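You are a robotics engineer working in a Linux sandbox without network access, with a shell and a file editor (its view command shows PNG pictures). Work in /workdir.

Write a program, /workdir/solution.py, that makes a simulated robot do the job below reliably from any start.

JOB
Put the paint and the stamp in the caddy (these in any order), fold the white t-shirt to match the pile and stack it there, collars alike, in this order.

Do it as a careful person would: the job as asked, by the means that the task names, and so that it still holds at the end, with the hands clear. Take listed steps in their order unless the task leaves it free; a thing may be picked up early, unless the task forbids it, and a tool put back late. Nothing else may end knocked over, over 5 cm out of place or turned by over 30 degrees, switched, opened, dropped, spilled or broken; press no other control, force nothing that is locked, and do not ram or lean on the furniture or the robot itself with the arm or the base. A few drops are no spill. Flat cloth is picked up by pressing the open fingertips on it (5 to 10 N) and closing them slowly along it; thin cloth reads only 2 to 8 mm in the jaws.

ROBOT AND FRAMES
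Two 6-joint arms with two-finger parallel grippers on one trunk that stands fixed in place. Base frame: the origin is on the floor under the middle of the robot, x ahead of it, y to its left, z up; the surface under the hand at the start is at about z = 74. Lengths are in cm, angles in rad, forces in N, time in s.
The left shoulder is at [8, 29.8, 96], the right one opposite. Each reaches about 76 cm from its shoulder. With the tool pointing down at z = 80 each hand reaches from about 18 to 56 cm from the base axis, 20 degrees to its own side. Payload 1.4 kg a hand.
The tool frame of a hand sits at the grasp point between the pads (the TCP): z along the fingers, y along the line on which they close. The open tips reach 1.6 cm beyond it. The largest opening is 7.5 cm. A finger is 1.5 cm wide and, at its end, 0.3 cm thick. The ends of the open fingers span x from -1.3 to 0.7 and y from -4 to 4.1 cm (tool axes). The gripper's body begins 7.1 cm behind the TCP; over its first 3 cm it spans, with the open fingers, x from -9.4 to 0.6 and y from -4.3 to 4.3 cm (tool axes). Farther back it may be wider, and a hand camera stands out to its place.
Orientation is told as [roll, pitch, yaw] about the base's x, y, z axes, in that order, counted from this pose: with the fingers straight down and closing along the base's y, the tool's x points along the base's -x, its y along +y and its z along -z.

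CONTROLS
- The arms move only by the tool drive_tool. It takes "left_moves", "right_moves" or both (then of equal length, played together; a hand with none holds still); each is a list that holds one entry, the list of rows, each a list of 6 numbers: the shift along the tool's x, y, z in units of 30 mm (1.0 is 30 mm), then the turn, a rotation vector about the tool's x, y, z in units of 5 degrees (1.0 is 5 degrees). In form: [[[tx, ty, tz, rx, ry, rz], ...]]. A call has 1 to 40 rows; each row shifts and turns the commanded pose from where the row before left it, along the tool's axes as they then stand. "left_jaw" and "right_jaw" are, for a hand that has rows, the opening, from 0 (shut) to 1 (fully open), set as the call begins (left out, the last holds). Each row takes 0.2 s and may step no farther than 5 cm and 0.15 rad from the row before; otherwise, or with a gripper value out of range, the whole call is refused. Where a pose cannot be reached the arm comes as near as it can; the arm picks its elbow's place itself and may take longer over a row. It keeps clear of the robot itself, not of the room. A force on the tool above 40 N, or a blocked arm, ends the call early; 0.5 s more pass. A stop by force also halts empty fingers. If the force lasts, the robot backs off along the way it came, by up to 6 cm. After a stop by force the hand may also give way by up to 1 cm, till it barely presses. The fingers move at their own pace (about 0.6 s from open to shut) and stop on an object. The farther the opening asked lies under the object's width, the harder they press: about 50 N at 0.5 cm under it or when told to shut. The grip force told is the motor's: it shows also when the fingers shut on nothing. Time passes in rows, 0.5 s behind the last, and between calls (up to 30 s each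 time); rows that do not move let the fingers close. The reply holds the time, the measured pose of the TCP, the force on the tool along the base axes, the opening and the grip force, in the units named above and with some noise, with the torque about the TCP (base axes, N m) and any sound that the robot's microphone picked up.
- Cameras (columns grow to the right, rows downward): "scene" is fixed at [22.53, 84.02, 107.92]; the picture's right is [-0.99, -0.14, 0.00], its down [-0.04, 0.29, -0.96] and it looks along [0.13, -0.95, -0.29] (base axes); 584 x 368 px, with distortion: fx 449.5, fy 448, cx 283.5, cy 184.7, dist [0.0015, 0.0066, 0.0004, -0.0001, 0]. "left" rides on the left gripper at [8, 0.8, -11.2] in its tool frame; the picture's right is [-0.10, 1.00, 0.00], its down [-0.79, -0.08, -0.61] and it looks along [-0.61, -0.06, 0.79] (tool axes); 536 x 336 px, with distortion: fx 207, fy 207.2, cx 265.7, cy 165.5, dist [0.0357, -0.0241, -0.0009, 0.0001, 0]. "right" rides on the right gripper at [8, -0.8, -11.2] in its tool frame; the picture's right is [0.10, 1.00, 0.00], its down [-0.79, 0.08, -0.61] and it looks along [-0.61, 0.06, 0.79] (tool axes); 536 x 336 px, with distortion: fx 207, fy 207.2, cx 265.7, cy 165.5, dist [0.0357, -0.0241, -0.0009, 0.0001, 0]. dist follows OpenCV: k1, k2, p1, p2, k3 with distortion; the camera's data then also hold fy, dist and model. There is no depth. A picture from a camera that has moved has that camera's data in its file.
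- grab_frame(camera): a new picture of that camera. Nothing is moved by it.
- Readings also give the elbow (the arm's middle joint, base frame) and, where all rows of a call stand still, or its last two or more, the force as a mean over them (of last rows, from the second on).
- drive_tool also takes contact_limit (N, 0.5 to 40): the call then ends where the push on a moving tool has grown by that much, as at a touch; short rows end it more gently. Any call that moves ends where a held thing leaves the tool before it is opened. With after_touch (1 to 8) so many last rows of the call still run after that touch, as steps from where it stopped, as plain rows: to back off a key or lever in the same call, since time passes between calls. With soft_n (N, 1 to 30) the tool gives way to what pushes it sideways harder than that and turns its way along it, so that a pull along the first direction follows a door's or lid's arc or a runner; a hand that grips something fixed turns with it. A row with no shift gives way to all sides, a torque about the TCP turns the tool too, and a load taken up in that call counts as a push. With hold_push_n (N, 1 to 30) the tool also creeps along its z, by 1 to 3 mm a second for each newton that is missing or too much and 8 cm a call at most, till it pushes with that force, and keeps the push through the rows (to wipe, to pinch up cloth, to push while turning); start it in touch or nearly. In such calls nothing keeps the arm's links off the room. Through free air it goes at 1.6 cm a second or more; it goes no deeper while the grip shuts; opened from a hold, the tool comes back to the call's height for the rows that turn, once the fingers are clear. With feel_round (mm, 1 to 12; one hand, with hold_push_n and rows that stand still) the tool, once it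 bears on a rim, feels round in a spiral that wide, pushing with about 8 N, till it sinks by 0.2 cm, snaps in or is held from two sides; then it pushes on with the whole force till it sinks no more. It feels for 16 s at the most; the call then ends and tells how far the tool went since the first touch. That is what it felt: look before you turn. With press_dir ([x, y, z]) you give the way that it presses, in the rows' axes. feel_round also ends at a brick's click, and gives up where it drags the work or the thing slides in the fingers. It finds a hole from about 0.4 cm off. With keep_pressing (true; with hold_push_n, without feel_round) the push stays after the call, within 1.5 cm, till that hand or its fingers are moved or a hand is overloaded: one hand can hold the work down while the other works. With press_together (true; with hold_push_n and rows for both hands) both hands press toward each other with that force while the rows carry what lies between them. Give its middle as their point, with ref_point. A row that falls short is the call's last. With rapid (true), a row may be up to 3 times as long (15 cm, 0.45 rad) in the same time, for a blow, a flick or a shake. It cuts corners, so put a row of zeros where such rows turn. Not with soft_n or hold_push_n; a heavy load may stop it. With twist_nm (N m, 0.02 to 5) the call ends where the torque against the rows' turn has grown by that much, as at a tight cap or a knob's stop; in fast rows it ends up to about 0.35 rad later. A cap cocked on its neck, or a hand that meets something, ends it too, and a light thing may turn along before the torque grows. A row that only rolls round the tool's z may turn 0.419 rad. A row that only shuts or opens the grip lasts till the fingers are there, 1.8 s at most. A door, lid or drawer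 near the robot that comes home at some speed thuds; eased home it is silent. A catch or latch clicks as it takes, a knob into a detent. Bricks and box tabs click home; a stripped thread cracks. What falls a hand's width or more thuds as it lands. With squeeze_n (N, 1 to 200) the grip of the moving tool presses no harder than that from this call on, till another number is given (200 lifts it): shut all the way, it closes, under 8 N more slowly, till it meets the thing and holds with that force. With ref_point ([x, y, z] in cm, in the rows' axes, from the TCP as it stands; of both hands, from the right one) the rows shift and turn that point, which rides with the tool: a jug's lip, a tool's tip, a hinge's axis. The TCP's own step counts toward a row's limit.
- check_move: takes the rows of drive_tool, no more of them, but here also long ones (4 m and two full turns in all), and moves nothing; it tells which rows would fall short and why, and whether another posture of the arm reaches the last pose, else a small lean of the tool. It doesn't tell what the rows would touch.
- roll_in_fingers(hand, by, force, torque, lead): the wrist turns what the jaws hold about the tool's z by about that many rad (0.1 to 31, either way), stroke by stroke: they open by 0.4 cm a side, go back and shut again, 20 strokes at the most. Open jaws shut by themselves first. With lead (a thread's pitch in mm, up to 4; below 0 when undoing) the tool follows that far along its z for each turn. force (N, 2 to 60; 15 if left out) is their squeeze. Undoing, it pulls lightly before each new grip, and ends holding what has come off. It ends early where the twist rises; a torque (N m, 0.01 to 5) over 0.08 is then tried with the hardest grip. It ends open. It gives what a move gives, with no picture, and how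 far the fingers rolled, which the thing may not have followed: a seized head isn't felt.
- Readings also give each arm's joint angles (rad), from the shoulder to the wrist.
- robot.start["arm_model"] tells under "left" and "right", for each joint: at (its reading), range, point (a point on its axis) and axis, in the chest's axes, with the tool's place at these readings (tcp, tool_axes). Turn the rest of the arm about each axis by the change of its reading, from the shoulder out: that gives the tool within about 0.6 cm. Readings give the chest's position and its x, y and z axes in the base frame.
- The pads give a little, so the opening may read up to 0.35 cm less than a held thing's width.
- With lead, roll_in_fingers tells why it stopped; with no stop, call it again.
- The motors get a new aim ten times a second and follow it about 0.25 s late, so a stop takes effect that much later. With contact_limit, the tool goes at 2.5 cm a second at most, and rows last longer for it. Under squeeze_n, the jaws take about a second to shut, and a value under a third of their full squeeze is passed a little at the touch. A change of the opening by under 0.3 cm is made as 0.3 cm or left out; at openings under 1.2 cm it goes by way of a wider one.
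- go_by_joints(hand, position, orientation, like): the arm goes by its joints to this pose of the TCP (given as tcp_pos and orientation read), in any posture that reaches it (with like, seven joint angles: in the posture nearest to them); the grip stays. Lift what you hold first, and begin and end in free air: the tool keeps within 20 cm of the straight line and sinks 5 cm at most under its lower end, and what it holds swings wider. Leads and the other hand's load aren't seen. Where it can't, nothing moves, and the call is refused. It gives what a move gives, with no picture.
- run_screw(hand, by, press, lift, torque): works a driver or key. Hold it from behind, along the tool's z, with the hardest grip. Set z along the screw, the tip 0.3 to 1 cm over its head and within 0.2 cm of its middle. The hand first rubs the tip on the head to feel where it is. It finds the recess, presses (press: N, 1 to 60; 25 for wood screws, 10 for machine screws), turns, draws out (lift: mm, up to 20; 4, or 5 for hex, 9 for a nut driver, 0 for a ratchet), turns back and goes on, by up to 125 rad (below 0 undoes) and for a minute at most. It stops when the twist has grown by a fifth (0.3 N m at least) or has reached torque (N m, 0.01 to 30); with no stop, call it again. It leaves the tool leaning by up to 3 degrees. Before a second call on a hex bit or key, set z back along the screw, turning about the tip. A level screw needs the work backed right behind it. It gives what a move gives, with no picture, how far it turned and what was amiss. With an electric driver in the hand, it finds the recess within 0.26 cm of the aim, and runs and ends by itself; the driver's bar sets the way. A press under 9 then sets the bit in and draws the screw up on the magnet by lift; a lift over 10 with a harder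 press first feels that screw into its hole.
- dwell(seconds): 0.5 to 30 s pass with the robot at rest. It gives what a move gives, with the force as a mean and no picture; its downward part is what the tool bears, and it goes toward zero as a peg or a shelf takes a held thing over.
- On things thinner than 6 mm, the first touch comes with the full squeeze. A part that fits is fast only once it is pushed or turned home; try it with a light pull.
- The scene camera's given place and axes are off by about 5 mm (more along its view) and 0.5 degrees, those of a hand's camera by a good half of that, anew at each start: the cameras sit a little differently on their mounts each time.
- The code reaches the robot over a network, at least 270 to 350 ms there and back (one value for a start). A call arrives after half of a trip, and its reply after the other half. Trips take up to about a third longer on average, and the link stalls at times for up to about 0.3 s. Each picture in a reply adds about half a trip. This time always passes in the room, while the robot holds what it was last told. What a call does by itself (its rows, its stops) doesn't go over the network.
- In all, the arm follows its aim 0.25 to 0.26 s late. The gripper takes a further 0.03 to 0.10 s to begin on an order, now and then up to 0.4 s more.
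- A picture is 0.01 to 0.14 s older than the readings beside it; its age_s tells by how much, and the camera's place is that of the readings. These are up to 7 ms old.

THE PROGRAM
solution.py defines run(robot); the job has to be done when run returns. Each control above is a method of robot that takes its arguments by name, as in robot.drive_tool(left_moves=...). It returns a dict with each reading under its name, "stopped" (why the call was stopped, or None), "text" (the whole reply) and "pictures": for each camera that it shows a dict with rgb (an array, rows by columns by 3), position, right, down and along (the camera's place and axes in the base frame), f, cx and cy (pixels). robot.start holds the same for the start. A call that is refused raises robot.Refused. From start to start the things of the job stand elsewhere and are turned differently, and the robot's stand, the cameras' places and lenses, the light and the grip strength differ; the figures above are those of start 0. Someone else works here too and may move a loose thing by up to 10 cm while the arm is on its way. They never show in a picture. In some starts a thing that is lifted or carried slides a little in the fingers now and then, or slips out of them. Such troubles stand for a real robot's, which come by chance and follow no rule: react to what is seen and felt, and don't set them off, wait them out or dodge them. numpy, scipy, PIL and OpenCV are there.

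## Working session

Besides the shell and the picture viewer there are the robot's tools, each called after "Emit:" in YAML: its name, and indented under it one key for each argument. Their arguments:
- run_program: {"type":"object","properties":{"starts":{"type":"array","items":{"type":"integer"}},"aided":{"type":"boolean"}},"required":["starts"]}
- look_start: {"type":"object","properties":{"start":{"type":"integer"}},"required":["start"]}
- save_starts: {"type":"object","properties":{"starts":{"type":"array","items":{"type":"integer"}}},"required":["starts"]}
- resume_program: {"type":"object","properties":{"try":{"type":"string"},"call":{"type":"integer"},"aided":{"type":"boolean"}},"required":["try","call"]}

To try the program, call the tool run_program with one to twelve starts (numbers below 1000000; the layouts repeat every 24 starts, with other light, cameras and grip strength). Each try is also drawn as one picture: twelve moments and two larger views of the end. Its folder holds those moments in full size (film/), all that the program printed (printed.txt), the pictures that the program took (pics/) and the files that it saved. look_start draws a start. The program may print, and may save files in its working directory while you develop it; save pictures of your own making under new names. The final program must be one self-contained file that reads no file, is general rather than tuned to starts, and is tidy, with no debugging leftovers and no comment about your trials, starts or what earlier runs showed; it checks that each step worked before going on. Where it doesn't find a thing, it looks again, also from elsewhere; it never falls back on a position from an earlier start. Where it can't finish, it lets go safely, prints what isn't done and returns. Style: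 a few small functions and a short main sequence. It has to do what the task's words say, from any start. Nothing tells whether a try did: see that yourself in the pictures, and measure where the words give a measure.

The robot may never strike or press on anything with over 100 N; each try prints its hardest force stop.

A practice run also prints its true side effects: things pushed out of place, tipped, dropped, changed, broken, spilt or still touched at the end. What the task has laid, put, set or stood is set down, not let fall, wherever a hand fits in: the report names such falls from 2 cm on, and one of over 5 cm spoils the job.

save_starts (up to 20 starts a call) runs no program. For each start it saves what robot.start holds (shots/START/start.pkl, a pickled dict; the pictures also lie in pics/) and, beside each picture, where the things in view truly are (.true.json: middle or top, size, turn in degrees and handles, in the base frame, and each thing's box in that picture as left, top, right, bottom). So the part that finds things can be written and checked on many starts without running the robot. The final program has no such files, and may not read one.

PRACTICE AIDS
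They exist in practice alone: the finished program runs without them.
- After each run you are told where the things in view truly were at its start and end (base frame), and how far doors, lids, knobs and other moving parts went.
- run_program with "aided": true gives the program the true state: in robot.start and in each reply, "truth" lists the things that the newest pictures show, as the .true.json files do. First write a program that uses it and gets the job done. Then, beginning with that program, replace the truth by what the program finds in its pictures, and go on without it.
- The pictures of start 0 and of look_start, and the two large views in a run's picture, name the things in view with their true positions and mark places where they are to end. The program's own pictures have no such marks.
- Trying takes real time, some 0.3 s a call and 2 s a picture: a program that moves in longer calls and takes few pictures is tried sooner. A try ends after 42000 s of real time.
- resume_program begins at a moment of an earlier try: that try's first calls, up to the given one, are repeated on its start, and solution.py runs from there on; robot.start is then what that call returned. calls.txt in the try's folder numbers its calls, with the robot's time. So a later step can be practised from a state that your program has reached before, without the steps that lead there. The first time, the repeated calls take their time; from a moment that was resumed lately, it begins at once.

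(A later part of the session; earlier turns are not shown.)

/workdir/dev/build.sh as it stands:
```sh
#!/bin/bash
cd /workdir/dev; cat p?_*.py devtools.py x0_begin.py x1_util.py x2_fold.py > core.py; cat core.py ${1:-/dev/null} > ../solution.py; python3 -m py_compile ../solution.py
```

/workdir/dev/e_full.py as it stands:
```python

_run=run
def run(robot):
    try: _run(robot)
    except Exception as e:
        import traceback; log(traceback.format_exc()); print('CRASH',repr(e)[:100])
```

```bash
cd /workdir/dev; cat p9_plan.py pa_move.py
```

```text
# ---------------------------------------------------------------- choosing where to work

def off_shelf(xy):
    x, y = xy[..., 0] - 16, abs(xy[..., 1]) - 43.5
    return np.hypot(np.maximum(x, 0), np.maximum(y, 0)) + np.minimum(np.maximum(x, y), 0)


class Space:
    """By how many cm places on the table are free, or within the reach of a hand."""

    def __init__(self, rig, without=(), also=()):
        self.grid, self.inside = rig.table.grid, rig.table.inside
        posts = [p for name, p in rig.obstacles.items() if name not in without] + [thing.posts() for thing in also]
        posts = np.vstack([np.zeros(4)] + posts)
        distance, nearest = cKDTree(posts[:, :2]).query(self.grid.xy)
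        self.clear = self.grid.distance(distance - posts[nearest, 2] < 2) + 2
        self.open = np.minimum.reduce([self.inside, self.clear - 1, off_shelf(self.grid.xy) - 2])

    def free(self, xy):
        return self.grid.value(self.open + 30, xy) - 30

    def reach(self, hand, xy, height=0.0, yaw=None):
        """For fingertips at a height; a pinch whose yaw is set can't lean as far outward."""
        radius, farthest = np.linalg.norm(xy - BASE[hand][:2], axis=-1), np.interp(height, [0, 8, 23, 45, 60], [64, 72, 74, 71, 61])
        if yaw is not None:
            farthest = np.minimum(farthest, 55 + 18 * abs(np.cos(yaw - azimuth(hand, xy))))
        wrist = xy + (BASE[hand][:2] - xy) * (0.5 - 23.5 / np.maximum(radius, 47))[..., None]
        margins = [farthest - radius, radius - 18, 2 * (off_shelf(wrist) - 8)]
        return np.minimum.reduce(margins + [self.grid.value(self.clear, xy) - 5] * (height < 12))

    def both(self, places, height=0.0, yaw=None):
        """For both hands at once, whose arms, seen from above, have to stay apart."""
        left, right = ([BASE[h][:2] + share * (places[h] - BASE[h][:2]) for share in (0.4, 0.6, 0.8, 1)] for h in HANDS)
        return np.min([np.linalg.norm(a - b, axis=-1) - 8 for a in left for b in right]
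                      + [20 * (2.0 - abs(bearing_of(places))), (places["left"] - places["right"])[..., 1] + 12]
                      + [self.reach(h, places[h], height, yaw) for h in HANDS], 0)

    def ranked(self, margins, angles=np.arange(36) * np.pi / 18, cost=lambda sites: 0, count=1):
        """The sites that leave the widest margins, and how tight each is."""
        x, y, angle = np.meshgrid(np.arange(10, 78, 2.0), np.arange(-74, 62, 2.0), angles)
        sites = Site(np.column_stack([x.ravel(), y.ravel()]), angle.ravel())
        tight = tightness(margins(sites)).sum(0) + cost(sites)
        order = np.argsort(tight)[:count]
        return sites[order], tight[order]

    def best(self, *arguments, **options):
        sites, tight = self.ranked(*arguments, **options)
        return sites[0], tight[0]


def tightness(margins):
    """Near 0 for a wide margin, over 1 for one that is missing."""
    return np.exp(-np.clip(margins, -60, 60) / 2.5)


def route(space, thing, goal):
    """A thing at seven places on its way to a goal; the way keeps clear of everything else, with a bend at the fourth."""
    stops, posts = np.vstack([goal.xy, space.grid.xy[::4, ::4].reshape(-1, 2)]), thing.posts()
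    costs = 0.02 * np.linalg.norm(stops - goal.xy, axis=1)
    for end in (thing.xy, goal.xy):
        places = end + np.linspace(0, 1, 9)[:, None, None] * (stops - end)
        overlap = (posts[:, 2] - space.free(places[..., None, :] + posts[:, :2] - thing.xy)).max(-1)
        costs = costs + np.linalg.norm(stops - end, axis=1) * (1 + 0.5 * np.maximum(overlap, 0).mean(0))
    bend = stops[np.argmin(costs)]
    places = np.vstack([np.linspace(thing.xy, bend, 4), np.linspace(bend, goal.xy, 4)[1:]])
    gone = np.cumsum(np.r_[0, np.linalg.norm(np.diff(places, axis=0), axis=1) + 1e-6])
    return [Thing(thing.kind, [*xy, thing.yaw + s / gone[-1] * wrap(goal.yaw - thing.yaw)]) for xy, s in zip(places, gone)]


TRAIL = 36.0


def trail_site(rig, hand):
    """Where one hand can draw the hanging shirt out along the table, and the other pinch its tail."""
    space, picker = Space(rig), other(hand)
    return space.best(lambda s: [space.reach(hand, s(0, 0), 56), space.reach(hand, s(TRAIL, 0), 20)]
                      + [space.both({hand: s(TRAIL, 0), picker: s(a, 0)}, 20) - 6 for a in (4, 12)]
                      + [space.reach(picker, s(a, 0)) - 3 for a in (2, 12)]
                      + [space.free(s(a, b)) for a, b in ((-3, 0), (10, 10), (10, -10), (TRAIL, 8), (TRAIL, -8))])[0]


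class Drape:
    """A way to lay cloth out behind the line between the hands.

    Its outline is given as (ahead, half width), the next pinches as (ahead, aside) for both hands, all from that line;
    of pinches that are a choice, one will do.  A side is 1 if the left hand is on the left of the way that the hands go, else -1.
    """

    def __init__(self, width, outline, pinches=(), choice=False, yaw=None, path=None, widest=58):
        self.width, self.widest, self.length = width, widest, -outline[0][0]
        self.pinches, self.choice, self.yaw = pinches, choice, yaw
        self.path = path or [(-self.length - 6, self.length + 4), (4 - self.length, self.length - 6), (-5, 3), (0, 1)]
        self.rows = [[(a, b) for b in np.linspace(-1, 1, 7) * np.interp(a, *np.transpose(outline))]
                     for a in np.linspace(-self.length, 3, 6)]

    def covers(self, site):
        return [site(*point) for row in self.rows for point in row]

    def margins(self, space, s, side):
        yaw, start = None if self.yaw is None else s.angle + self.yaw, [(self.path[0][0], b) for b in (-12, -4, 4, 12)]
        pinches = [space.both({h: s(a, side * b) for h, (a, b) in zip(HANDS, pair)}, 0, yaw) for pair in self.pinches]
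        return ([space.both(s.ends(a, side * self.width / 2), height) for a, height in (self.path[0], (0, 0))]
                + [np.min([space.free(s(*point)) for point in row], 0) for row in self.rows + [start]]
                + ([np.max(pinches, 0), np.maximum(np.min(pinches, 0), -3)] if self.choice else pinches))

    def place(self, space, cost=lambda sites, side: 0, sides=(1, -1)):
        """The best site, how tight it is, and the side."""
        return min(((*space.best(lambda s: self.margins(space, s, side), cost=lambda s: cost(s, side)), side) for side in sides),
                   key=lambda option: option[1])


BY_DIAGONAL = Drape(49, [(-31, 13), (-15, 20), (0, 26)], [((0, 25), (-30, -12)), ((-30, 12), (0, -25))])
BY_SLEEVES = Drape(46, [(-34, 16), (-20, 16), (-9, 21), (0, 24)], [((-12, 14), (-12, -14))], yaw=np.pi / 2)
BY_HEM = Drape(29, [(-42, 8), (-36, 23), (-28, 22), (-14, 16), (0, 16)], [((-19, 14), (-19, -14))], yaw=np.pi / 2)
# By a hem corner and the sleeve above it, for each hand that may hold the sleeve.
BY_SIDE = {h: Drape(36, [(-38, 15), (-30, 20), (0, 20)], list(permutations([(0, 17 * k), (-38, 11 * k)])), choice=True)
           for h, k in zip(HANDS, (1, -1))}
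# Slack, so that each hand can reach the corner that the other one held.
TO_SWAP = Drape(37, [(-24, 15), (0, 20)], [((0, -18), (0, 18))], path=[(-20, 38), (-22, 20), (-5, 3), (0, 1)], widest=38)
# A steep landing would tuck the hem under.
BY_MIDDLE = Drape(29, [(-21, 16), (-12, 22), (-3, 20), (0, 17)], path=[(-31.5, 23.5), (-23.5, 18), (-6, 3.5), (0, 1)])

# The last fold: the hands hold the halved shirt along a line beside its middle, and go (outward, height) over the pile.
FOLD_LINE = 7.0
ZIGZAG = [(3.0, 32), (-18.5, 9.3), (-11, 7.5), (-4, 3), (0, 1)]


class Stacking:
    """How the shirt gets on the pile: on which side it is held (1: its left), and which hand has the collar end (1: left)."""

    def __init__(self, side, collar):
        self.side, self.collar, self.half = side, collar, -9.0 * side * collar

    def rim(self, pile):
        """The frame, facing outward, of the line on the pile at which the hands end."""
        return Site(pile(-2.0, 5.7 * self.side), pile.angle + self.side * np.pi / 2)

    def line(self, crease):
        """The places of the hands on a shirt that was halved at a site."""
        return {h: crease(-10 - 9 * k * self.collar, -FOLD_LINE * self.side) for h, k in zip(HANDS, (1, -1))}

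    def piles(self, space, home):
        """Places near its home at which both hands get over the pile, and how tight they are."""
        def margins(s):
            return ([space.both(self.rim(s).ends(a, self.half), PILE.height + z) for a, z in (ZIGZAG[0], ZIGZAG[1], ZIGZAG[-1])]
                    + [space.free(s(a, b)) + 1 for a in (-11, 11) for b in (-9, 9)] + [space.reach("right", s.origin) - 4])

        return space.ranked(margins, [home.yaw], lambda s: 0.1 * np.linalg.norm(s.origin - home.xy, axis=1), 120)

    def creases(self, space, side, angle, pile):
        """The same for halving a shirt whose collar points at an angle, so that the hands can take it on to the pile."""
        def margins(s):
            line, goals = self.line(s), self.rim(pile).ends(0, self.half)
            twists = [easier_yaw(h, line[h], goals[h], s.angle + np.pi / 2, bearing_of(goals) - bearing_of(line))[1] for h in HANDS]
            return BY_MIDDLE.margins(space, s, side) + [space.both(line, 0, s.angle + np.pi / 2), 10 * (2.3 - np.maximum(*twists))]

        return space.ranked(margins, cost=lambda s: sum(wrap(s.angle + np.pi - a) ** 2 for a in (angle, pile.angle)), count=1500)

    def place(self, rig, side, angle):
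        """Choose both, so that the pile doesn't meet the halved shirt on its way; return how tight that is."""
        home = rig.things[PILE]
        piles, for_pile = self.piles(Space(rig, without=["pile"]), home)
        creases, for_shirt = self.creases(Space(rig), -side, angle, piles[0])
        cloth = home.site.local(np.array(BY_MIDDLE.covers(creases)))
        gaps = [np.min([np.maximum(abs(cloth[..., 0] - a) - 11.5, abs(cloth[..., 1] - b) - 9.5) for a, b in (goal, 0.7 * goal)], (0, 1))
                for goal in home.site.local(piles.origin)]
        tight = for_pile[:, None] + for_shirt + 2 * tightness(gaps)
        i, j = np.unravel_index(np.argmin(tight), tight.shape)
        self.pile, self.crease = Thing(PILE, [*piles.origin[i], home.yaw]), creases[j]
        self.dev = np.round([for_pile[i], for_shirt[j], gaps[i][j], i, j], 1) #DEV
        return tight[i, j]


def plan_opening(rig):
    """Where to lay the shirt by its sleeves, with its collar about as on the pile; how tight that is, and the side."""
    return BY_SLEEVES.place(Space(rig), lambda s, side: wrap(s.angle - rig.things[PILE].yaw) ** 2)


def plan_drape(rig, drape, bearing=None):
    """The same for any drape: the open shirt lies alike by its hem and its sleeves, the rest with little turning of the hands."""
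    if drape not in (BY_SLEEVES, BY_HEM):
        return drape.place(Space(rig), lambda s, side: 0 if bearing is None else 0.3 * (bearing_of(s.ends(0, side)) - bearing) ** 2)
    cuffs, tight, side = plan_opening(rig)
    if drape is BY_SLEEVES:
        return cuffs, tight, side
    return drape.place(Space(rig), lambda s, side: wrap(s.angle + np.pi - cuffs.angle) ** 2, [-side])


def plan_stacking(rig, side, angle):
    """The best way to the pile for a shirt that was laid open with a side and its collar at an angle; how tight it is."""
    plans = [Stacking(*signs) for signs in product((1, -1), repeat=2)]
    return min(((plan, plan.place(rig, side, angle)) for plan in plans), key=lambda option: option[1])


def workplace(rig):
    """How tight the whole folding is as things stand, and the places on the table that it takes up."""
    cuffs, for_opening, side = plan_opening(rig)
    plan, for_stacking = plan_stacking(rig, side, cuffs.angle)
    tight, used = for_opening + for_stacking, BY_SLEEVES.covers(cuffs) + BY_MIDDLE.covers(plan.crease)
    used += [post[:2] for pile in route(Space(rig, without=["pile"]), rig.things[PILE], plan.pile) for post in pile.posts()]
    rig.dev2 = [cuffs, side, plan, for_opening] #DEV
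    for drape, weight in ((BY_DIAGONAL, 1), (TO_SWAP, 1), (BY_HEM, 0.5), (BY_SIDE["left"], 0.2), (BY_SIDE["right"], 0.2)):
        site, more, _ = plan_drape(rig, drape)
        tight, used = tight + weight * more, used + drape.covers(site)
        rig.dev2 += [site, more] #DEV
    return tight, used


# ---------------------------------------------------------------- moving the caddy and the pile aside, and back

LOAD = ("caddy", "stamp", "paint")


def parking(rig):
    """A place to which one hand can slide the caddy out of the way of the folding; where it stands, if that is as good."""
    caddy, space = rig.things[CADDY], Space(rig, without=LOAD)
    options = [(workplace(rig)[0] - 1, caddy)]
    with rig.ignoring(*LOAD):
        tight, used = workplace(rig)
    for hand in HANDS:
        site, more = space.best(lambda s: [cKDTree(used).query(s.origin)[0] - 13, space.free(s.origin) - 7, space.reach(hand, s.origin) - 6],
                                [0.0], lambda s: 0.03 * np.linalg.norm(s.origin - caddy.xy, axis=1))
        goal = Thing(CADDY, [*site.origin, caddy.yaw + azimuth(hand, site.origin) - azimuth(hand, caddy.xy)])
        with rig.minding(rig.heap, 6):
            options.append((tight + more + 200 * max(0.02 - plan_caddy(rig, goal)[0], 0), goal))
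    log('parking', [(round(t, 1), c.xy) for t, c in options]) #DEV
    return min(options, key=lambda option: option[0])[1]


def plan_slide(rig, thing, goal, holds, height, width, moving):
    """The room, the hand and the poses of the best way to slide a thing to a goal, by one of some holds (ahead, aside, yaw)."""
    way_there, plans = route(Space(rig, without=moving), thing, goal), []
    for hand, (ahead, aside, yaw), tilt in product(HANDS, holds, np.arange(-0.1, 0.85, 0.1)):
        poses = [tips_at(t.site(ahead, aside), height, attitude(t.yaw + yaw, tilt)) for t in way_there]
        with rig.ignoring(*moving):
            room = min(rig.room(hand, pose, width) for pose in poses[1:] + [(p + 3 * UP, R) for p, R in poses[::6]])
        with rig.ignoring(thing.kind.name):
            room_at_start = rig.room(hand, poses[0], width)
        effort = 0.02 * (abs(tilt - 0.2) + abs(twist_of(hand, poses[3])) + 0.3 * abs(ahead))
        plans.append((3 * min(room, 0.1) + min(room_at_start, 0.05) - effort, room, hand, poses))
    log('plan_slide', *[(round(p[0], 2), round(p[1], 2), p[2], p[3][0][0], p[3][0][1][:, 2], p[3][3][0], p[3][-1][0]) for p in [max(plans, key=lambda plan: plan[0])]]) #DEV
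    return max(plans, key=lambda plan: plan[0])[1:]


def plan_caddy(rig, goal):
    return plan_slide(rig, rig.things[CADDY], goal, list(product((-1.5, 0, 1.5), (-4.15, 4.15), (0, np.pi))), 1.8, 2.6, LOAD)


def slide_caddy(rig, goal):
    """Take the caddy by the middle of a long wall and slide it, till it stands at a goal."""
    for _ in range(5):
        if rig.things[CADDY].near(goal, 2.5, 0.25):
            return
        _, hand, poses = plan_caddy(rig, goal)
        p, R = poses[0]
        above = rig.raised(hand, poses[0], p[2] + 10)
        rig.travel({hand: above, other(hand): parked(other(hand))}, jaws={hand: 2.6})
        rig.settle({hand: above})
        if rig.move({hand: [(p + 3 * UP, R), (p, R)]}, step=1.5):
            rig.grip({hand: 0}, rows=4, squeeze_n=15)
            if holding(rig, hand):
                rig.move({hand: [(q + 0.2 * UP, Q) for q, Q in poses[1:]]}, step=1.5, swing=0.06)
        rig.grip({hand: 2.6}, squeeze_n=200)
        p, R = rig.pose(hand)
        rig.move({hand: [rig.raised(hand, (p, R), p[2] + rise) for rise in (4, 11)]}, step=2)
        see_caddy(rig, goal)
    if not rig.things[CADDY].near(goal, 4.0, 0.4):
        raise Failed("the caddy could not be moved")


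def see_caddy(rig, expected):
    """Find the caddy, whose ends look alike, and what is in it."""
    caddy = locate(rig, CADDY, expected.xy)
    rig.note(Thing(CADDY, [*caddy.xy, expected.yaw + wrap(2 * (caddy.yaw - expected.yaw)) / 2]))
    for kind in (STAMP, PAINT):
        locate(rig, kind, caddy.xy)


def drag_pile(rig, goal):
    """Press on the bare pile ahead of its middle and draw it along, till it lies at a goal; tell whether it does."""
    for _ in range(3):
        pile = rig.things[PILE]
        if pile.near(goal, 3.0, np.pi):
            return True
        toward = unit(route(Space(rig, without=["pile"]), pile, goal)[3].xy - pile.xy)
        lead, beyond = pile.site.local(pile.xy + 3.5 * toward), Thing(PILE, [*(goal.xy + 2.2 * unit(goal.xy - pile.xy)), pile.yaw])
        _, hand, poses = plan_slide(rig, pile, beyond, [(*lead, k * np.pi / 6) for k in range(12)], PILE.height, 0.0, ["pile"])
        press_on(rig, {hand: (pile.site(*lead), poses[0][1])}, 0.0)
        rows = [between(a, b, share) for a, b in zip(poses, poses[1:]) for share in np.linspace(0, 1, 1 + rows_for(a, b, 1.3, 0.1))[1:]]
        rig.drive({hand: [pressed(hand, rig.as_read(hand, pose), 6.0) for pose in rows]}, pressing=True)
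        rig.aim[hand] = rig.read(hand)
        let_go(rig, [hand], 0.0)
        see_again(rig, Thing(PILE, [*goal.xy, pile.yaw]))
    return rig.things[PILE].near(goal, 5.0, np.pi)


def strokes(stack, shift, turned):
    """Pushes on the sides of the stack that help to shift and turn it: the side's frame, where to touch it and the stroke."""
    for k in range(4):
        side, (depth, width) = Site(stack.xy, stack.yaw + k * np.pi / 2), (11.0, 9.0)[::(-1) ** k]
        slant = np.clip(wrap(heading(shift) - side.angle), -0.45, 0.45)
        length = min(shift @ way(side.angle + slant), 8.0)
        if length > 0.7:
            lever = np.clip(80 * turned / length, -5, 5)
            aside = np.clip(-(lever + depth * np.sin(slant)) / np.cos(slant), 3.5 - width, width - 3.5)
            yield side, side(-depth, aside), length * way(side.angle + slant)


def push_stack(rig, stack, shift, turned):
    """One push with shut fingertips low on the stack's side, the fingers leaning away from it; returns the stroke."""
    plans = []
    for side, touch, stroke in strokes(stack, shift, turned):
        for hand, askew, lean in product(HANDS, np.linspace(-1.6, 1.6, 9), (0.3, 0.15, 0.0)):
            R = attitude(side.angle + np.pi + askew, lean + 0.3 * abs(np.sin(askew)), side.angle)
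            poses = [tips_at(xy, 0.8, R) for xy in (touch - 4.2 * side.ahead, touch - 1.5 * side.ahead, touch + stroke - 1.0 * side.ahead)]
            with rig.ignoring("pile"):
                room = min(rig.room(hand, pose, 0.0) for pose in poses[::2])
            gain = 1 - np.linalg.norm(shift - stroke) / np.linalg.norm(shift)
            plans.append((gain + 20 * min(room, 0.03) + min(room, 0.1) + 0.3 * lean - 0.02 * abs(askew), hand, poses, stroke))
    _, hand, (start, touch, end), stroke = max(plans, key=lambda plan: plan[0])
    log('push', round(_, 2), hand, touch[0], touch[1][:, 2], 'stroke', stroke, 'shift', shift, 'turn', round(turned, 2)) #DEV
    rig.travel({hand: rig.raised(hand, start, TABLE + 13), other(hand): parked(other(hand))}, jaws={hand: 0})
    rig.move({hand: [start]}, step=2.5)
    rig.settle({hand: start}, 0.4)
    rig.move({hand: [touch, end]}, step=1.3)
    back = end[0] + start[0] - touch[0], end[1]
    rig.move({hand: [back, rig.raised(hand, back, TABLE + 13)]})
    return stroke


def see_again(rig, expected):
    """Find the pile near where it should have got to; it hasn't turned by as much as an eighth."""
    for twists in ((-0.6, 0.6), (-1.3, 0, 1.3)):
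        found = find(look_at(rig, expected.xy, twists), expected.kind, rig.table, expected)
        log('see_again', found and (found.xy, round(np.degrees(found.yaw)), found.misfit), 'TRUE', [(t['centre'], t['yaw'] + 90) for t in rig.robot.truth or [] if 'yellow' in t['name']]) #DEV
        if found and found.misfit < (1.5 if found.kind is STACK else 0.8):
            return rig.note(Thing(found.kind, [*found.xy, expected.yaw + wrap(4 * (found.yaw - expected.yaw)) / 4]))
    found = locate(rig, expected.kind)
    return rig.note(Thing(found.kind, [*found.xy, expected.yaw + wrap(4 * (found.yaw - expected.yaw)) / 4]))


def resting_place(home):
    """The pile's old place, or one so near it that it will do, at which the shirt on it stays off the robot's shelf."""
    def cost(place):
        room = off_shelf(Thing(STACK, [*home.xy, home.yaw] + place).posts()[:, :2]).min() - 2.6
        return np.linalg.norm(place[:2]) + 10 * abs(place[2]) - 5 * min(room, 0)

    places = [np.r_[r * way(a), yaw] for r in np.arange(0, 3.7, 0.6) for a in np.arange(0, 6.2, 0.3) for yaw in (-0.2, 0, 0.2)]
    return Thing(STACK, [*home.xy, home.yaw] + min(places, key=cost))


def push_home(rig, home):
    """Push the pile, with the shirt on it, back to where it lay."""
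    pile, rest, space = rig.things[PILE], resting_place(home), Space(rig, without=["pile"])
    stack = see_again(rig, Thing(STACK, [*pile.xy, pile.yaw]))
    goal = Thing(STACK, [*(rest.xy + stack.xy - pile.xy), rest.yaw + stack.yaw - pile.yaw])
    for _ in range(24):
        if stack.near(goal, min(4.6 - np.linalg.norm(rest.xy - home.xy), 2.5), 0.28):
            return
        bend = route(space, stack, goal)[3].xy
        shift = (bend if np.linalg.norm(bend - stack.xy) > 3 else goal.xy) - stack.xy
        stroke = push_stack(rig, stack, shift, wrap(goal.yaw - stack.yaw))
        stack = see_again(rig, Thing(STACK, [*(stack.xy + stroke), stack.yaw]))
    raise Failed("the pile is not back in its place")
```

```bash
cd /workdir/dev; cat pb_fold.py pc_main.py
```

```text
# ---------------------------------------------------------------- opening the shirt out

PATIENCE = 2400.0


def put_down(rig):
    """Lay down what cloth the hands hold, let go and take them away."""
    carrying = [h for h in HANDS if holding(rig, h) and tips(rig, h)[2] > 8][:1]
    for hand in sorted(HANDS, key=carrying.count):
        if hand in carrying:
            site = trail_site(rig, hand)
            rig.shirt = site(15, 0)
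            with suppress(Missed):
                sweep(rig, {hand: [(*site(4, 0), 48), (*site(26, 0), 3)]})
        let_go(rig, [hand])
        rig.travel({hand: parked(hand)})


@contextmanager
def recovering(rig):
    """If something is missed, put the shirt down and go on."""
    try:
        yield
    except Missed as trouble: #DEV
        log('MISSED', trouble); put_down(rig) #DEV
    except Missed:
        put_down(rig)


def take_corner(rig, sight, attempt):
    """Pinch a corner of the shirt that sticks out and is easy to reach; return the hand that has it."""
    plans = []
    for xy, yaw in (sight.corner(way(attempt + k * 2 * np.pi / 5), 2.6) for k in range(5)):
        spots, room = max((plan_corners(rig, {h: (xy, yaw)}) for h in HANDS), key=lambda plan: plan[1])
        plans.append((5 * min(room, 0.08) + sight.sharpness(xy), spots))
    spots = sorted(plans, key=lambda plan: plan[0])[-1 - attempt % 2][1]
    pinch(rig, spots)
    return next(iter(spots))


def find_tail(rig, hand, site):
    """Where to pinch the end of the shirt that a hand has drawn out from a site; None if it doesn't lie clear of that hand."""
    picker, views, near = other(hand), [], site(8, 0)
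    for _ in range(3):
        poses = [pose for twist in (0, 0.6, -0.6, 1.2, -1.2) if (pose := vantage(rig, picker, near, twist=twist))]
        if not poses:
            return None
        rig.travel({picker: max(poses, key=lambda pose: min(6, apart({picker: pose, hand: rig.pose(hand)})))})
        views.append(rig.look(picker))
        sight, before = Sight(rig, views, near), near
        if not sight.area:
            return None
        near, yaw = sight.corner(-site.ahead)
        if (tips(rig, hand)[:2] - near) @ site.ahead < 11:
            return None
        if np.linalg.norm(near - before) < 7:
            break
    return near, yaw


def take_tail(rig, hand):
    """Lift the shirt by one hand and draw it out; the other hand pinches what hung lowest.  Returns how far apart they hold it."""
    site, picker = trail_site(rig, hand), other(hand)
    rig.shirt = site(8, 0)
    for top, run in ((57, TRAIL), (37, 32)):
        rig.travel({picker: parked(picker)}, jaws={picker: 7.5})
        sweep(rig, {hand: [(*(tips(rig, hand)[:2] + site.origin) / 2, top - 12), (*site.origin, top)]},
              {hand: azimuth(hand, site.origin)}, hold=2)
        sweep(rig, {hand: [(*site(8, 0), top - 7), (*site(run, 0), top - run)]})
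        tail = find_tail(rig, hand, site)
        if tail:
            length = np.linalg.norm(tail[0] - tips(rig, hand)[:2]) + tips(rig, hand)[2]
            log('LENGTH', length, top) #DEV
            pinch(rig, plan_corners(rig, {picker: tail})[0])
            return length
    raise Missed("the shirt's tail was not found")


def spread(rig, drape, site, side):
    """Hang the shirt between the hands, widen them till it is taut, and lay it out at a site."""
    log('spread', site.origin, round(site.angle, 2), side) #DEV
    rig.shirt = site(-drape.length / 2, 0)
    yaws = {h: easier_yaw(h, xy, xy, heading(unit(xy - site.origin) + site.ahead), 0)[0] for h, xy in site.ends(0, 20 * side).items()}
    for width in np.arange(np.clip(span(rig), min(drape.width - 6, 30), drape.width - 2), drape.widest, 3.5):
        lay(rig, site, side * width / 2, drape.path[:1], yaws, within=9)
        log('gap', width, span(rig)) #DEV
        if width - span(rig) > 2.6:
            break
    lay(rig, site, side * (span(rig) + 0.5) / 2, drape.path[1:], yaws)
    let_go(rig, HANDS)


def lay_by_diagonal(rig, sight, attempt):
    """From any heap to a shirt that lies folded once: what hangs lowest, twice over, are a sleeve and the far hem corner."""
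    hand = take_corner(rig, sight, attempt)
    for enough in (47, 45.5, 45.5, 0):
        if take_tail(rig, hand) > enough:
            break
        let_go(rig, [hand])
        hand = other(hand)
    site, _, side = plan_drape(rig, BY_DIAGONAL, bearing_of({h: tips(rig, h) for h in HANDS}))
    spread(rig, BY_DIAGONAL, site, side)


def flopped(sight, body):
    """Whether the collar has flopped over or under, as it does when the shirt hangs by its sleeves; it may hide the print."""
    emblem = sight.emblem()
    return sight.extent(body, 0)[1] < (35 if emblem is None else max(35, body.local(emblem)[0] + 10.8))


def handholds(sight, side, cuffs, last):
    """Corners for both hands, and a drape, by which the shirt gets nearer to lying open and face up; the best first.

    Where that is known, cuffs tell each hand the direction in which its sleeve sticks out.
    """
    def both_ways(corners, drapes=(BY_SLEEVES, TO_SWAP)):
        return list(zip((dict(zip(HANDS, corners)), dict(zip(HANDS, corners[::-1]))), drapes))

    (body, flaw), loose, shows = body_of(sight), loose_corners(sight), sight.emblem() is not None
    holds = both_ways([sight.corner(cuffs[h]) for h in HANDS]) if cuffs else []
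    if flaw < 1.5 or (body and sight.area > 1150):
        facing = side if shows or flopped(sight, body) else -side
        sleeves, hem = ([sight.corner(unit(k * body.aside + lead * body.ahead)) for k in (facing, -facing)] for lead in (0.2, -1))
        by_sleeves, by_hem = both_ways(sleeves), both_ways(hem, (BY_HEM, BY_HEM))
        hem_first = last is not BY_HEM and (flopped(sight, body) or (shows and last is BY_SLEEVES))
        return holds + (by_hem + by_sleeves if hem_first else by_sleeves + by_hem)
    if cuffs or not loose:
        return holds
    if np.linalg.norm(loose[0][0] - loose[1][0]) >= 34:
        return both_ways(loose[:2][::(side if shows else -side) * loose[2]])
    return sorted(both_ways(loose[:2], BY_SIDE.values()), key=lambda hold: -hold[0]["left"][0][1])


def lay_by_corners(rig, holds):
    """Lay the shirt out by the first of some handholds that the hands can reach; return its drape, or None."""
    for corners, drape in holds:
        spots, room = plan_corners(rig, corners)
        log('   hold', [k for k, v in globals().items() if v is drape], corners['left'][0], corners['right'][0], round(room, 2)) #DEV
        if room > -0.02:
            site, _, side = plan_drape(rig, drape, bearing_of({h: xy for h, (xy, yaw) in corners.items()}))
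            log('   tight', round(_, 1)) #DEV
            pinch(rig, spots)
            rig.cuffs = None
            spread(rig, drape, site, side)
            if drape is TO_SWAP:
                rig.cuffs = {h: unit(xy - site.origin) for h, xy in site.ends(0.4, -side).items()}
            return drape
    return None


def waist_of(sight):
    """The frame of the line on which to halve a shirt that lies open with its face up; None if it doesn't."""
    (body, flaw), emblem = body_of(sight), sight.emblem()
    if flaw >= 1 or emblem is None or flopped(sight, body):
        return None
    # The hem may be turned over, so the collar and the print count.
    return Site(body((sight.extent(body, 0)[1] + body.local(emblem)[0]) / 2 - 14.9, 0), body.angle)


def open_out(rig, side):
    """Handle the shirt till it lies ready for halving; return its sight and its waist."""
    drape, in_a_row = None, 0
    for attempt in range(18):
        sight = find_shirt(rig)
        waist = waist_of(sight)
        log('LIE', attempt, 'area', sight.area, 'face', sight.emblem() is not None, 'flaw', round(body_of(sight)[1], 2), 'cuffs', bool(rig.cuffs), 'waist', waist and (waist.origin, round(waist.angle, 2), Space(rig).both(waist.ends(0, 14 * side), 0, waist.angle + np.pi / 2))); draw(rig, sight, f'o{rig.robot.n}', [c for hold in handholds(sight, side, rig.cuffs, drape)[:1] for c in hold[0].values()]) #DEV
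        if waist and Space(rig).both(waist.ends(0, 14 * side), 0, waist.angle + np.pi / 2) > -3:
            return sight, waist
        in_time(rig) #DEV
        if rig.now["t"] > PATIENCE:
            break
        holds = handholds(sight, side, rig.cuffs, drape) if in_a_row < 7 else []
        drape, in_a_row = None, in_a_row + 1
        with recovering(rig):
            drape = lay_by_corners(rig, holds)
            if not drape:
                rig.cuffs, in_a_row = None, 0
                lay_by_diagonal(rig, sight, attempt)
    raise Failed("the shirt could not be opened out")


# ---------------------------------------------------------------- folding and stacking

def lift_line(rig, places, pull, path):
    """Raise the pinched line, pulled a little taut, along a path of (shift, height); return half its length."""
    middle = (places["left"] + places["right"]) / 2
    sweep(rig, {h: [(*(xy + pull * unit(xy - middle) + shift), height) for shift, height in path] for h, xy in places.items()},
          lean=0.1, pressing=True)
    return np.linalg.norm(places["left"] - middle) + pull


def fold_in_half(rig, sight, waist, side):
    """Pinch a ridge across the open shirt and lay it down with the chest on top; return the plan for the rest."""
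    across, plan = Site(waist.origin, waist.angle + np.pi / 2), plan_stacking(rig, side, waist.angle)[0]
    low, high = sight.extent(across, 1.5)
    ends, goals = dict(zip(HANDS, [across(high - 1.3, 0), across(low + 1.3, 0)][::side])), plan.crease.ends(0, -14 * side)
    log('PLAN side', side, 'held', plan.side, 'collar', plan.collar, 'pile', plan.pile.xy, 'crease', plan.crease.origin, plan.crease.angle, plan.dev) #DEV
    pinch(rig, plan_line(rig, ends, goals, across.angle)[0], 3.6)
    half = -side * lift_line(rig, ends, 0.6, [(0, 13), (0, 25)])
    rig.shirt = plan.crease(-11, 0)
    lay(rig, plan.crease, half, BY_MIDDLE.path[:1], lean=0.1, hold=3)
    lay(rig, plan.crease, half, BY_MIDDLE.path[1:], lean=0.1, step=2.5)
    let_go(rig, HANDS, 2.4)
    rig.cuffs = {h: unit(xy - plan.crease(2, 0)) for h, xy in goals.items()}
    return plan


def fold_line(sight, plan, leeway):
    """The places at which the hands take the halved shirt for the last fold; None if its halves don't lie on each other."""
    site, asides, aside, emblem = plan.crease, np.arange(-11, 12, 2.0), -FOLD_LINE * plan.side, sight.emblem()
    if emblem is None:
        log('HALVED', site.origin, site.angle, 'no print') #DEV
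        return None
    for _ in range(3):
        slope, offset = np.polyfit(asides, [sight.extent(site, b)[1] for b in asides], 1)
        site = Site(site(offset, 0), site.angle - np.arctan(slope))
        site = Site(site(0, site.local(emblem)[1]), site.angle)
    chest, depths = -site.local(emblem)[0], np.array([-sight.extent(site, b * plan.side)[0] for b in (-7.2, 7.2, -12.4, 12.4)])
    sleeves, middle = np.abs(sight.sides(site, range(-17, -2))).max(0), sight.sides(site, [-1]).mean()
    flaws = [abs(chest - 8.7) / 1.3, (depths.max() - chest - 13.3) / 1.6, (chest + 13.3 - depths[:2].min()) / 1.7, abs(middle) / 1.7,
             (19.5 - sleeves.min()) / 2]
    log('HALVED', site.origin, site.angle, 'depths', np.array(depths), 'sleeves', sleeves, 'middle', round(middle, 1), 'print', site.local(emblem), 'flaws', np.array(flaws), 'area', sight.area) #DEV
    if max(flaws) > leeway:
        return None
    # Both halves have to be in the pinch; the longer the chest's half, the shorter the hem's, which is hidden.
    depth = min(18.9 - abs(chest - 7.5), depths[2] - 1.2)
    return dict(zip(HANDS, [site(-depth, aside), site(sight.extent(site, aside)[1] - 1.2, aside)][::plan.collar]))


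def halve(rig):
    """Open the shirt out and halve it till that has gone well; return its sight, the plan and the places for the last fold."""
    side = plan_opening(rig)[2]
    for attempt in range(6):
        with recovering(rig):
            plan = fold_in_half(rig, *open_out(rig, side), side)
            sight = see_shirt(rig, rig.shirt, 1.0)
            places = fold_line(sight, plan, 1 + 0.2 * attempt)
            draw(rig, sight, f'h{rig.robot.n}') #DEV
            if places:
                return sight, plan, places
    raise Failed("the shirt could not be folded in half")


def fold_onto_pile(rig, plan, places):
    """Lift the halved shirt along a line beside its middle, and lay it on the pile so that both sides go under."""
    rim, line = plan.rim(rig.things[PILE].site), Site(np.zeros(2), bearing_of(places))
    outward = line.ahead * np.sign(plan.half)
    spots, room = plan_line(rig, places, rim.ends(0, plan.half), line.angle)
    log('fold pinch', room) #DEV
    pinch(rig, spots, 5.4)
    half = np.sign(plan.half) * lift_line(rig, places, 0.3, [(-6 * outward, 16), (0, 31), (0, 37)])
    path, rig.shirt = np.array(ZIGZAG) + [0, PILE.height], rig.things[PILE].xy
    lay(rig, rim, half, path[:1], lean=0.1, hold=5)
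    film(rig) #DEV
    lay(rig, rim, half, path[1:2], lean=0.1, step=3)
    with rig.ignoring("pile"):
        lay(rig, rim, half, path[2:], lean=0.1, step=2.5)
    let_go(rig, HANDS, 2.6)


def edges_of(sight, site):
    """From where to where ahead a packet reaches, and by how much anything sticks out beyond that."""
    edges = np.median([sight.extent(site, b) for b in range(-6, 7, 2)], 0)
    return edges, np.abs(np.percentile(site.local(sight.cells)[:, 0], (0.2, 99.8)) - edges).max()


def lies_neatly(rig):
    """Whether the shirt covers the pile evenly, in its size and with its print showing in the middle."""
    pile = rig.things[PILE].site
    sight = see_shirt(rig, pile.origin, PILE.height + 2)
    low = Sight(rig, sight.views, pile.origin, PILE.height + 0.5)
    if min(sight.area, low.area) < 250 or sight.emblem() is None:
        log('PACKET no print', sight.area); draw(rig, sight, f'k{rig.robot.n}') #DEV
        return False
    edges, beyond = zip(edges_of(low, pile), edges_of(sight, Site(pile.origin, pile.angle + np.pi / 2)))
    emblem, size = pile.local(sight.emblem()) - np.mean(edges, 1), np.array([[22.6], [18.7]])
    log('PACKET', np.ravel(edges), 'size', np.diff(edges).ravel(), 'out', np.array(beyond), 'print', emblem, 'area', sight.area, 'pile', pile.origin, pile.angle); draw(rig, sight, f'k{rig.robot.n}'); film(rig) #DEV
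    return (np.abs(np.diff(edges) - size).max() < 2.4 and np.abs(np.abs(edges) - size / 2).max() < 2.4 and max(beyond) < 1.6
            and abs(emblem[1]) < 2.3 and emblem[0] < 0.5)


def clear_pile(rig, home):
    """Take the shirt off the pile if it lies there, and draw the pile out of the way again."""
    for _ in range(4):
        sight = see_shirt(rig, rig.things[PILE].xy, PILE.height + 1)
        covered = np.array([xy for xy in sight.cells[::16] if ground(rig, xy)])
        if len(covered) < 8:
            break
        middle = covered[np.argmin(np.linalg.norm(covered - covered.mean(0), axis=1))]
        spots = max((plan_corners(rig, {h: (middle, azimuth(h, middle))}) for h in HANDS), key=lambda plan: plan[1])[0]
        with suppress(Missed):
            pinch(rig, spots, 5.0)
            sweep(rig, {h: [(*middle, 45)] for h in spots})
        put_down(rig)
    see_again(rig, rig.things[PILE])
    drag_pile(rig, home)


def fold_and_stack(rig, home):
    """Fold the shirt onto the pile, which is drawn within the reach of both hands for it."""
    for attempt in range(5):
        if attempt:
            in_time(rig, 2500) #DEV
            clear_pile(rig, home)
        sight, plan, places = halve(rig)
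        with recovering(rig):
            see_again(rig, rig.things[PILE])
            with rig.minding(sight.cells[::80], 3):
                drag_pile(rig, plan.pile)
            rig.cuffs = None
            fold_onto_pile(rig, plan, places)
            if lies_neatly(rig):
                return
        if rig.now["t"] > PATIENCE - 500:
            break
    raise Failed("the shirt is not folded neatly on the pile")


# ---------------------------------------------------------------- the job

def put_away(rig):
    with rig.minding(rig.heap, 6):
        stow(rig)


def make_room(rig):
    goal = parking(rig)
    with rig.minding(rig.heap, 6):
        slide_caddy(rig, goal)


def return_pile(rig, home):
    if not rig.things[PILE].near(home, 3.0, 0.25):
        (push_home if ground(rig, rig.shirt) else drag_pile)(rig, home)


def return_caddy(rig, home):
    see_caddy(rig, rig.things[CADDY])
    slide_caddy(rig, home)
    stow(rig)


def done(rig, step, *arguments):
    """Take a step; if it can't be done, say so and let go safely."""
    try:
        step(rig, *arguments)
        return True
    except (Failed, Missed, rig.robot.Refused) as trouble:
        print(f"Not done ({step.__name__}): {trouble}")
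        put_down(rig)
        return False


def run(robot):
    robot = Spy(robot) #DEV
    rig = Rig(robot)
    robot.rig = rig #DEV
    if done(rig, take_stock) and done(rig, put_away):
        pile, caddy = rig.things[PILE], rig.things[CADDY]
        rig.homes = pile, caddy; save('stowed', (rig, [], None)) #DEV
        done(rig, make_room)
        done(rig, fold_and_stack, pile)
        done(rig, return_pile, pile)
        done(rig, return_caddy, caddy)
    else:
        print("Not done: the shirt is not folded")
    rig.travel({h: parked(h) for h in HANDS}, jaws={h: 7.5 for h in HANDS})
```

```bash
cd /workdir/dev; ./build.sh e_full.py; grep -n "LIMIT=" ../solution.py; mkdir -p old/v038; cp p?_*.py old/v038/
```

```text
2143:LIMIT=10000
```

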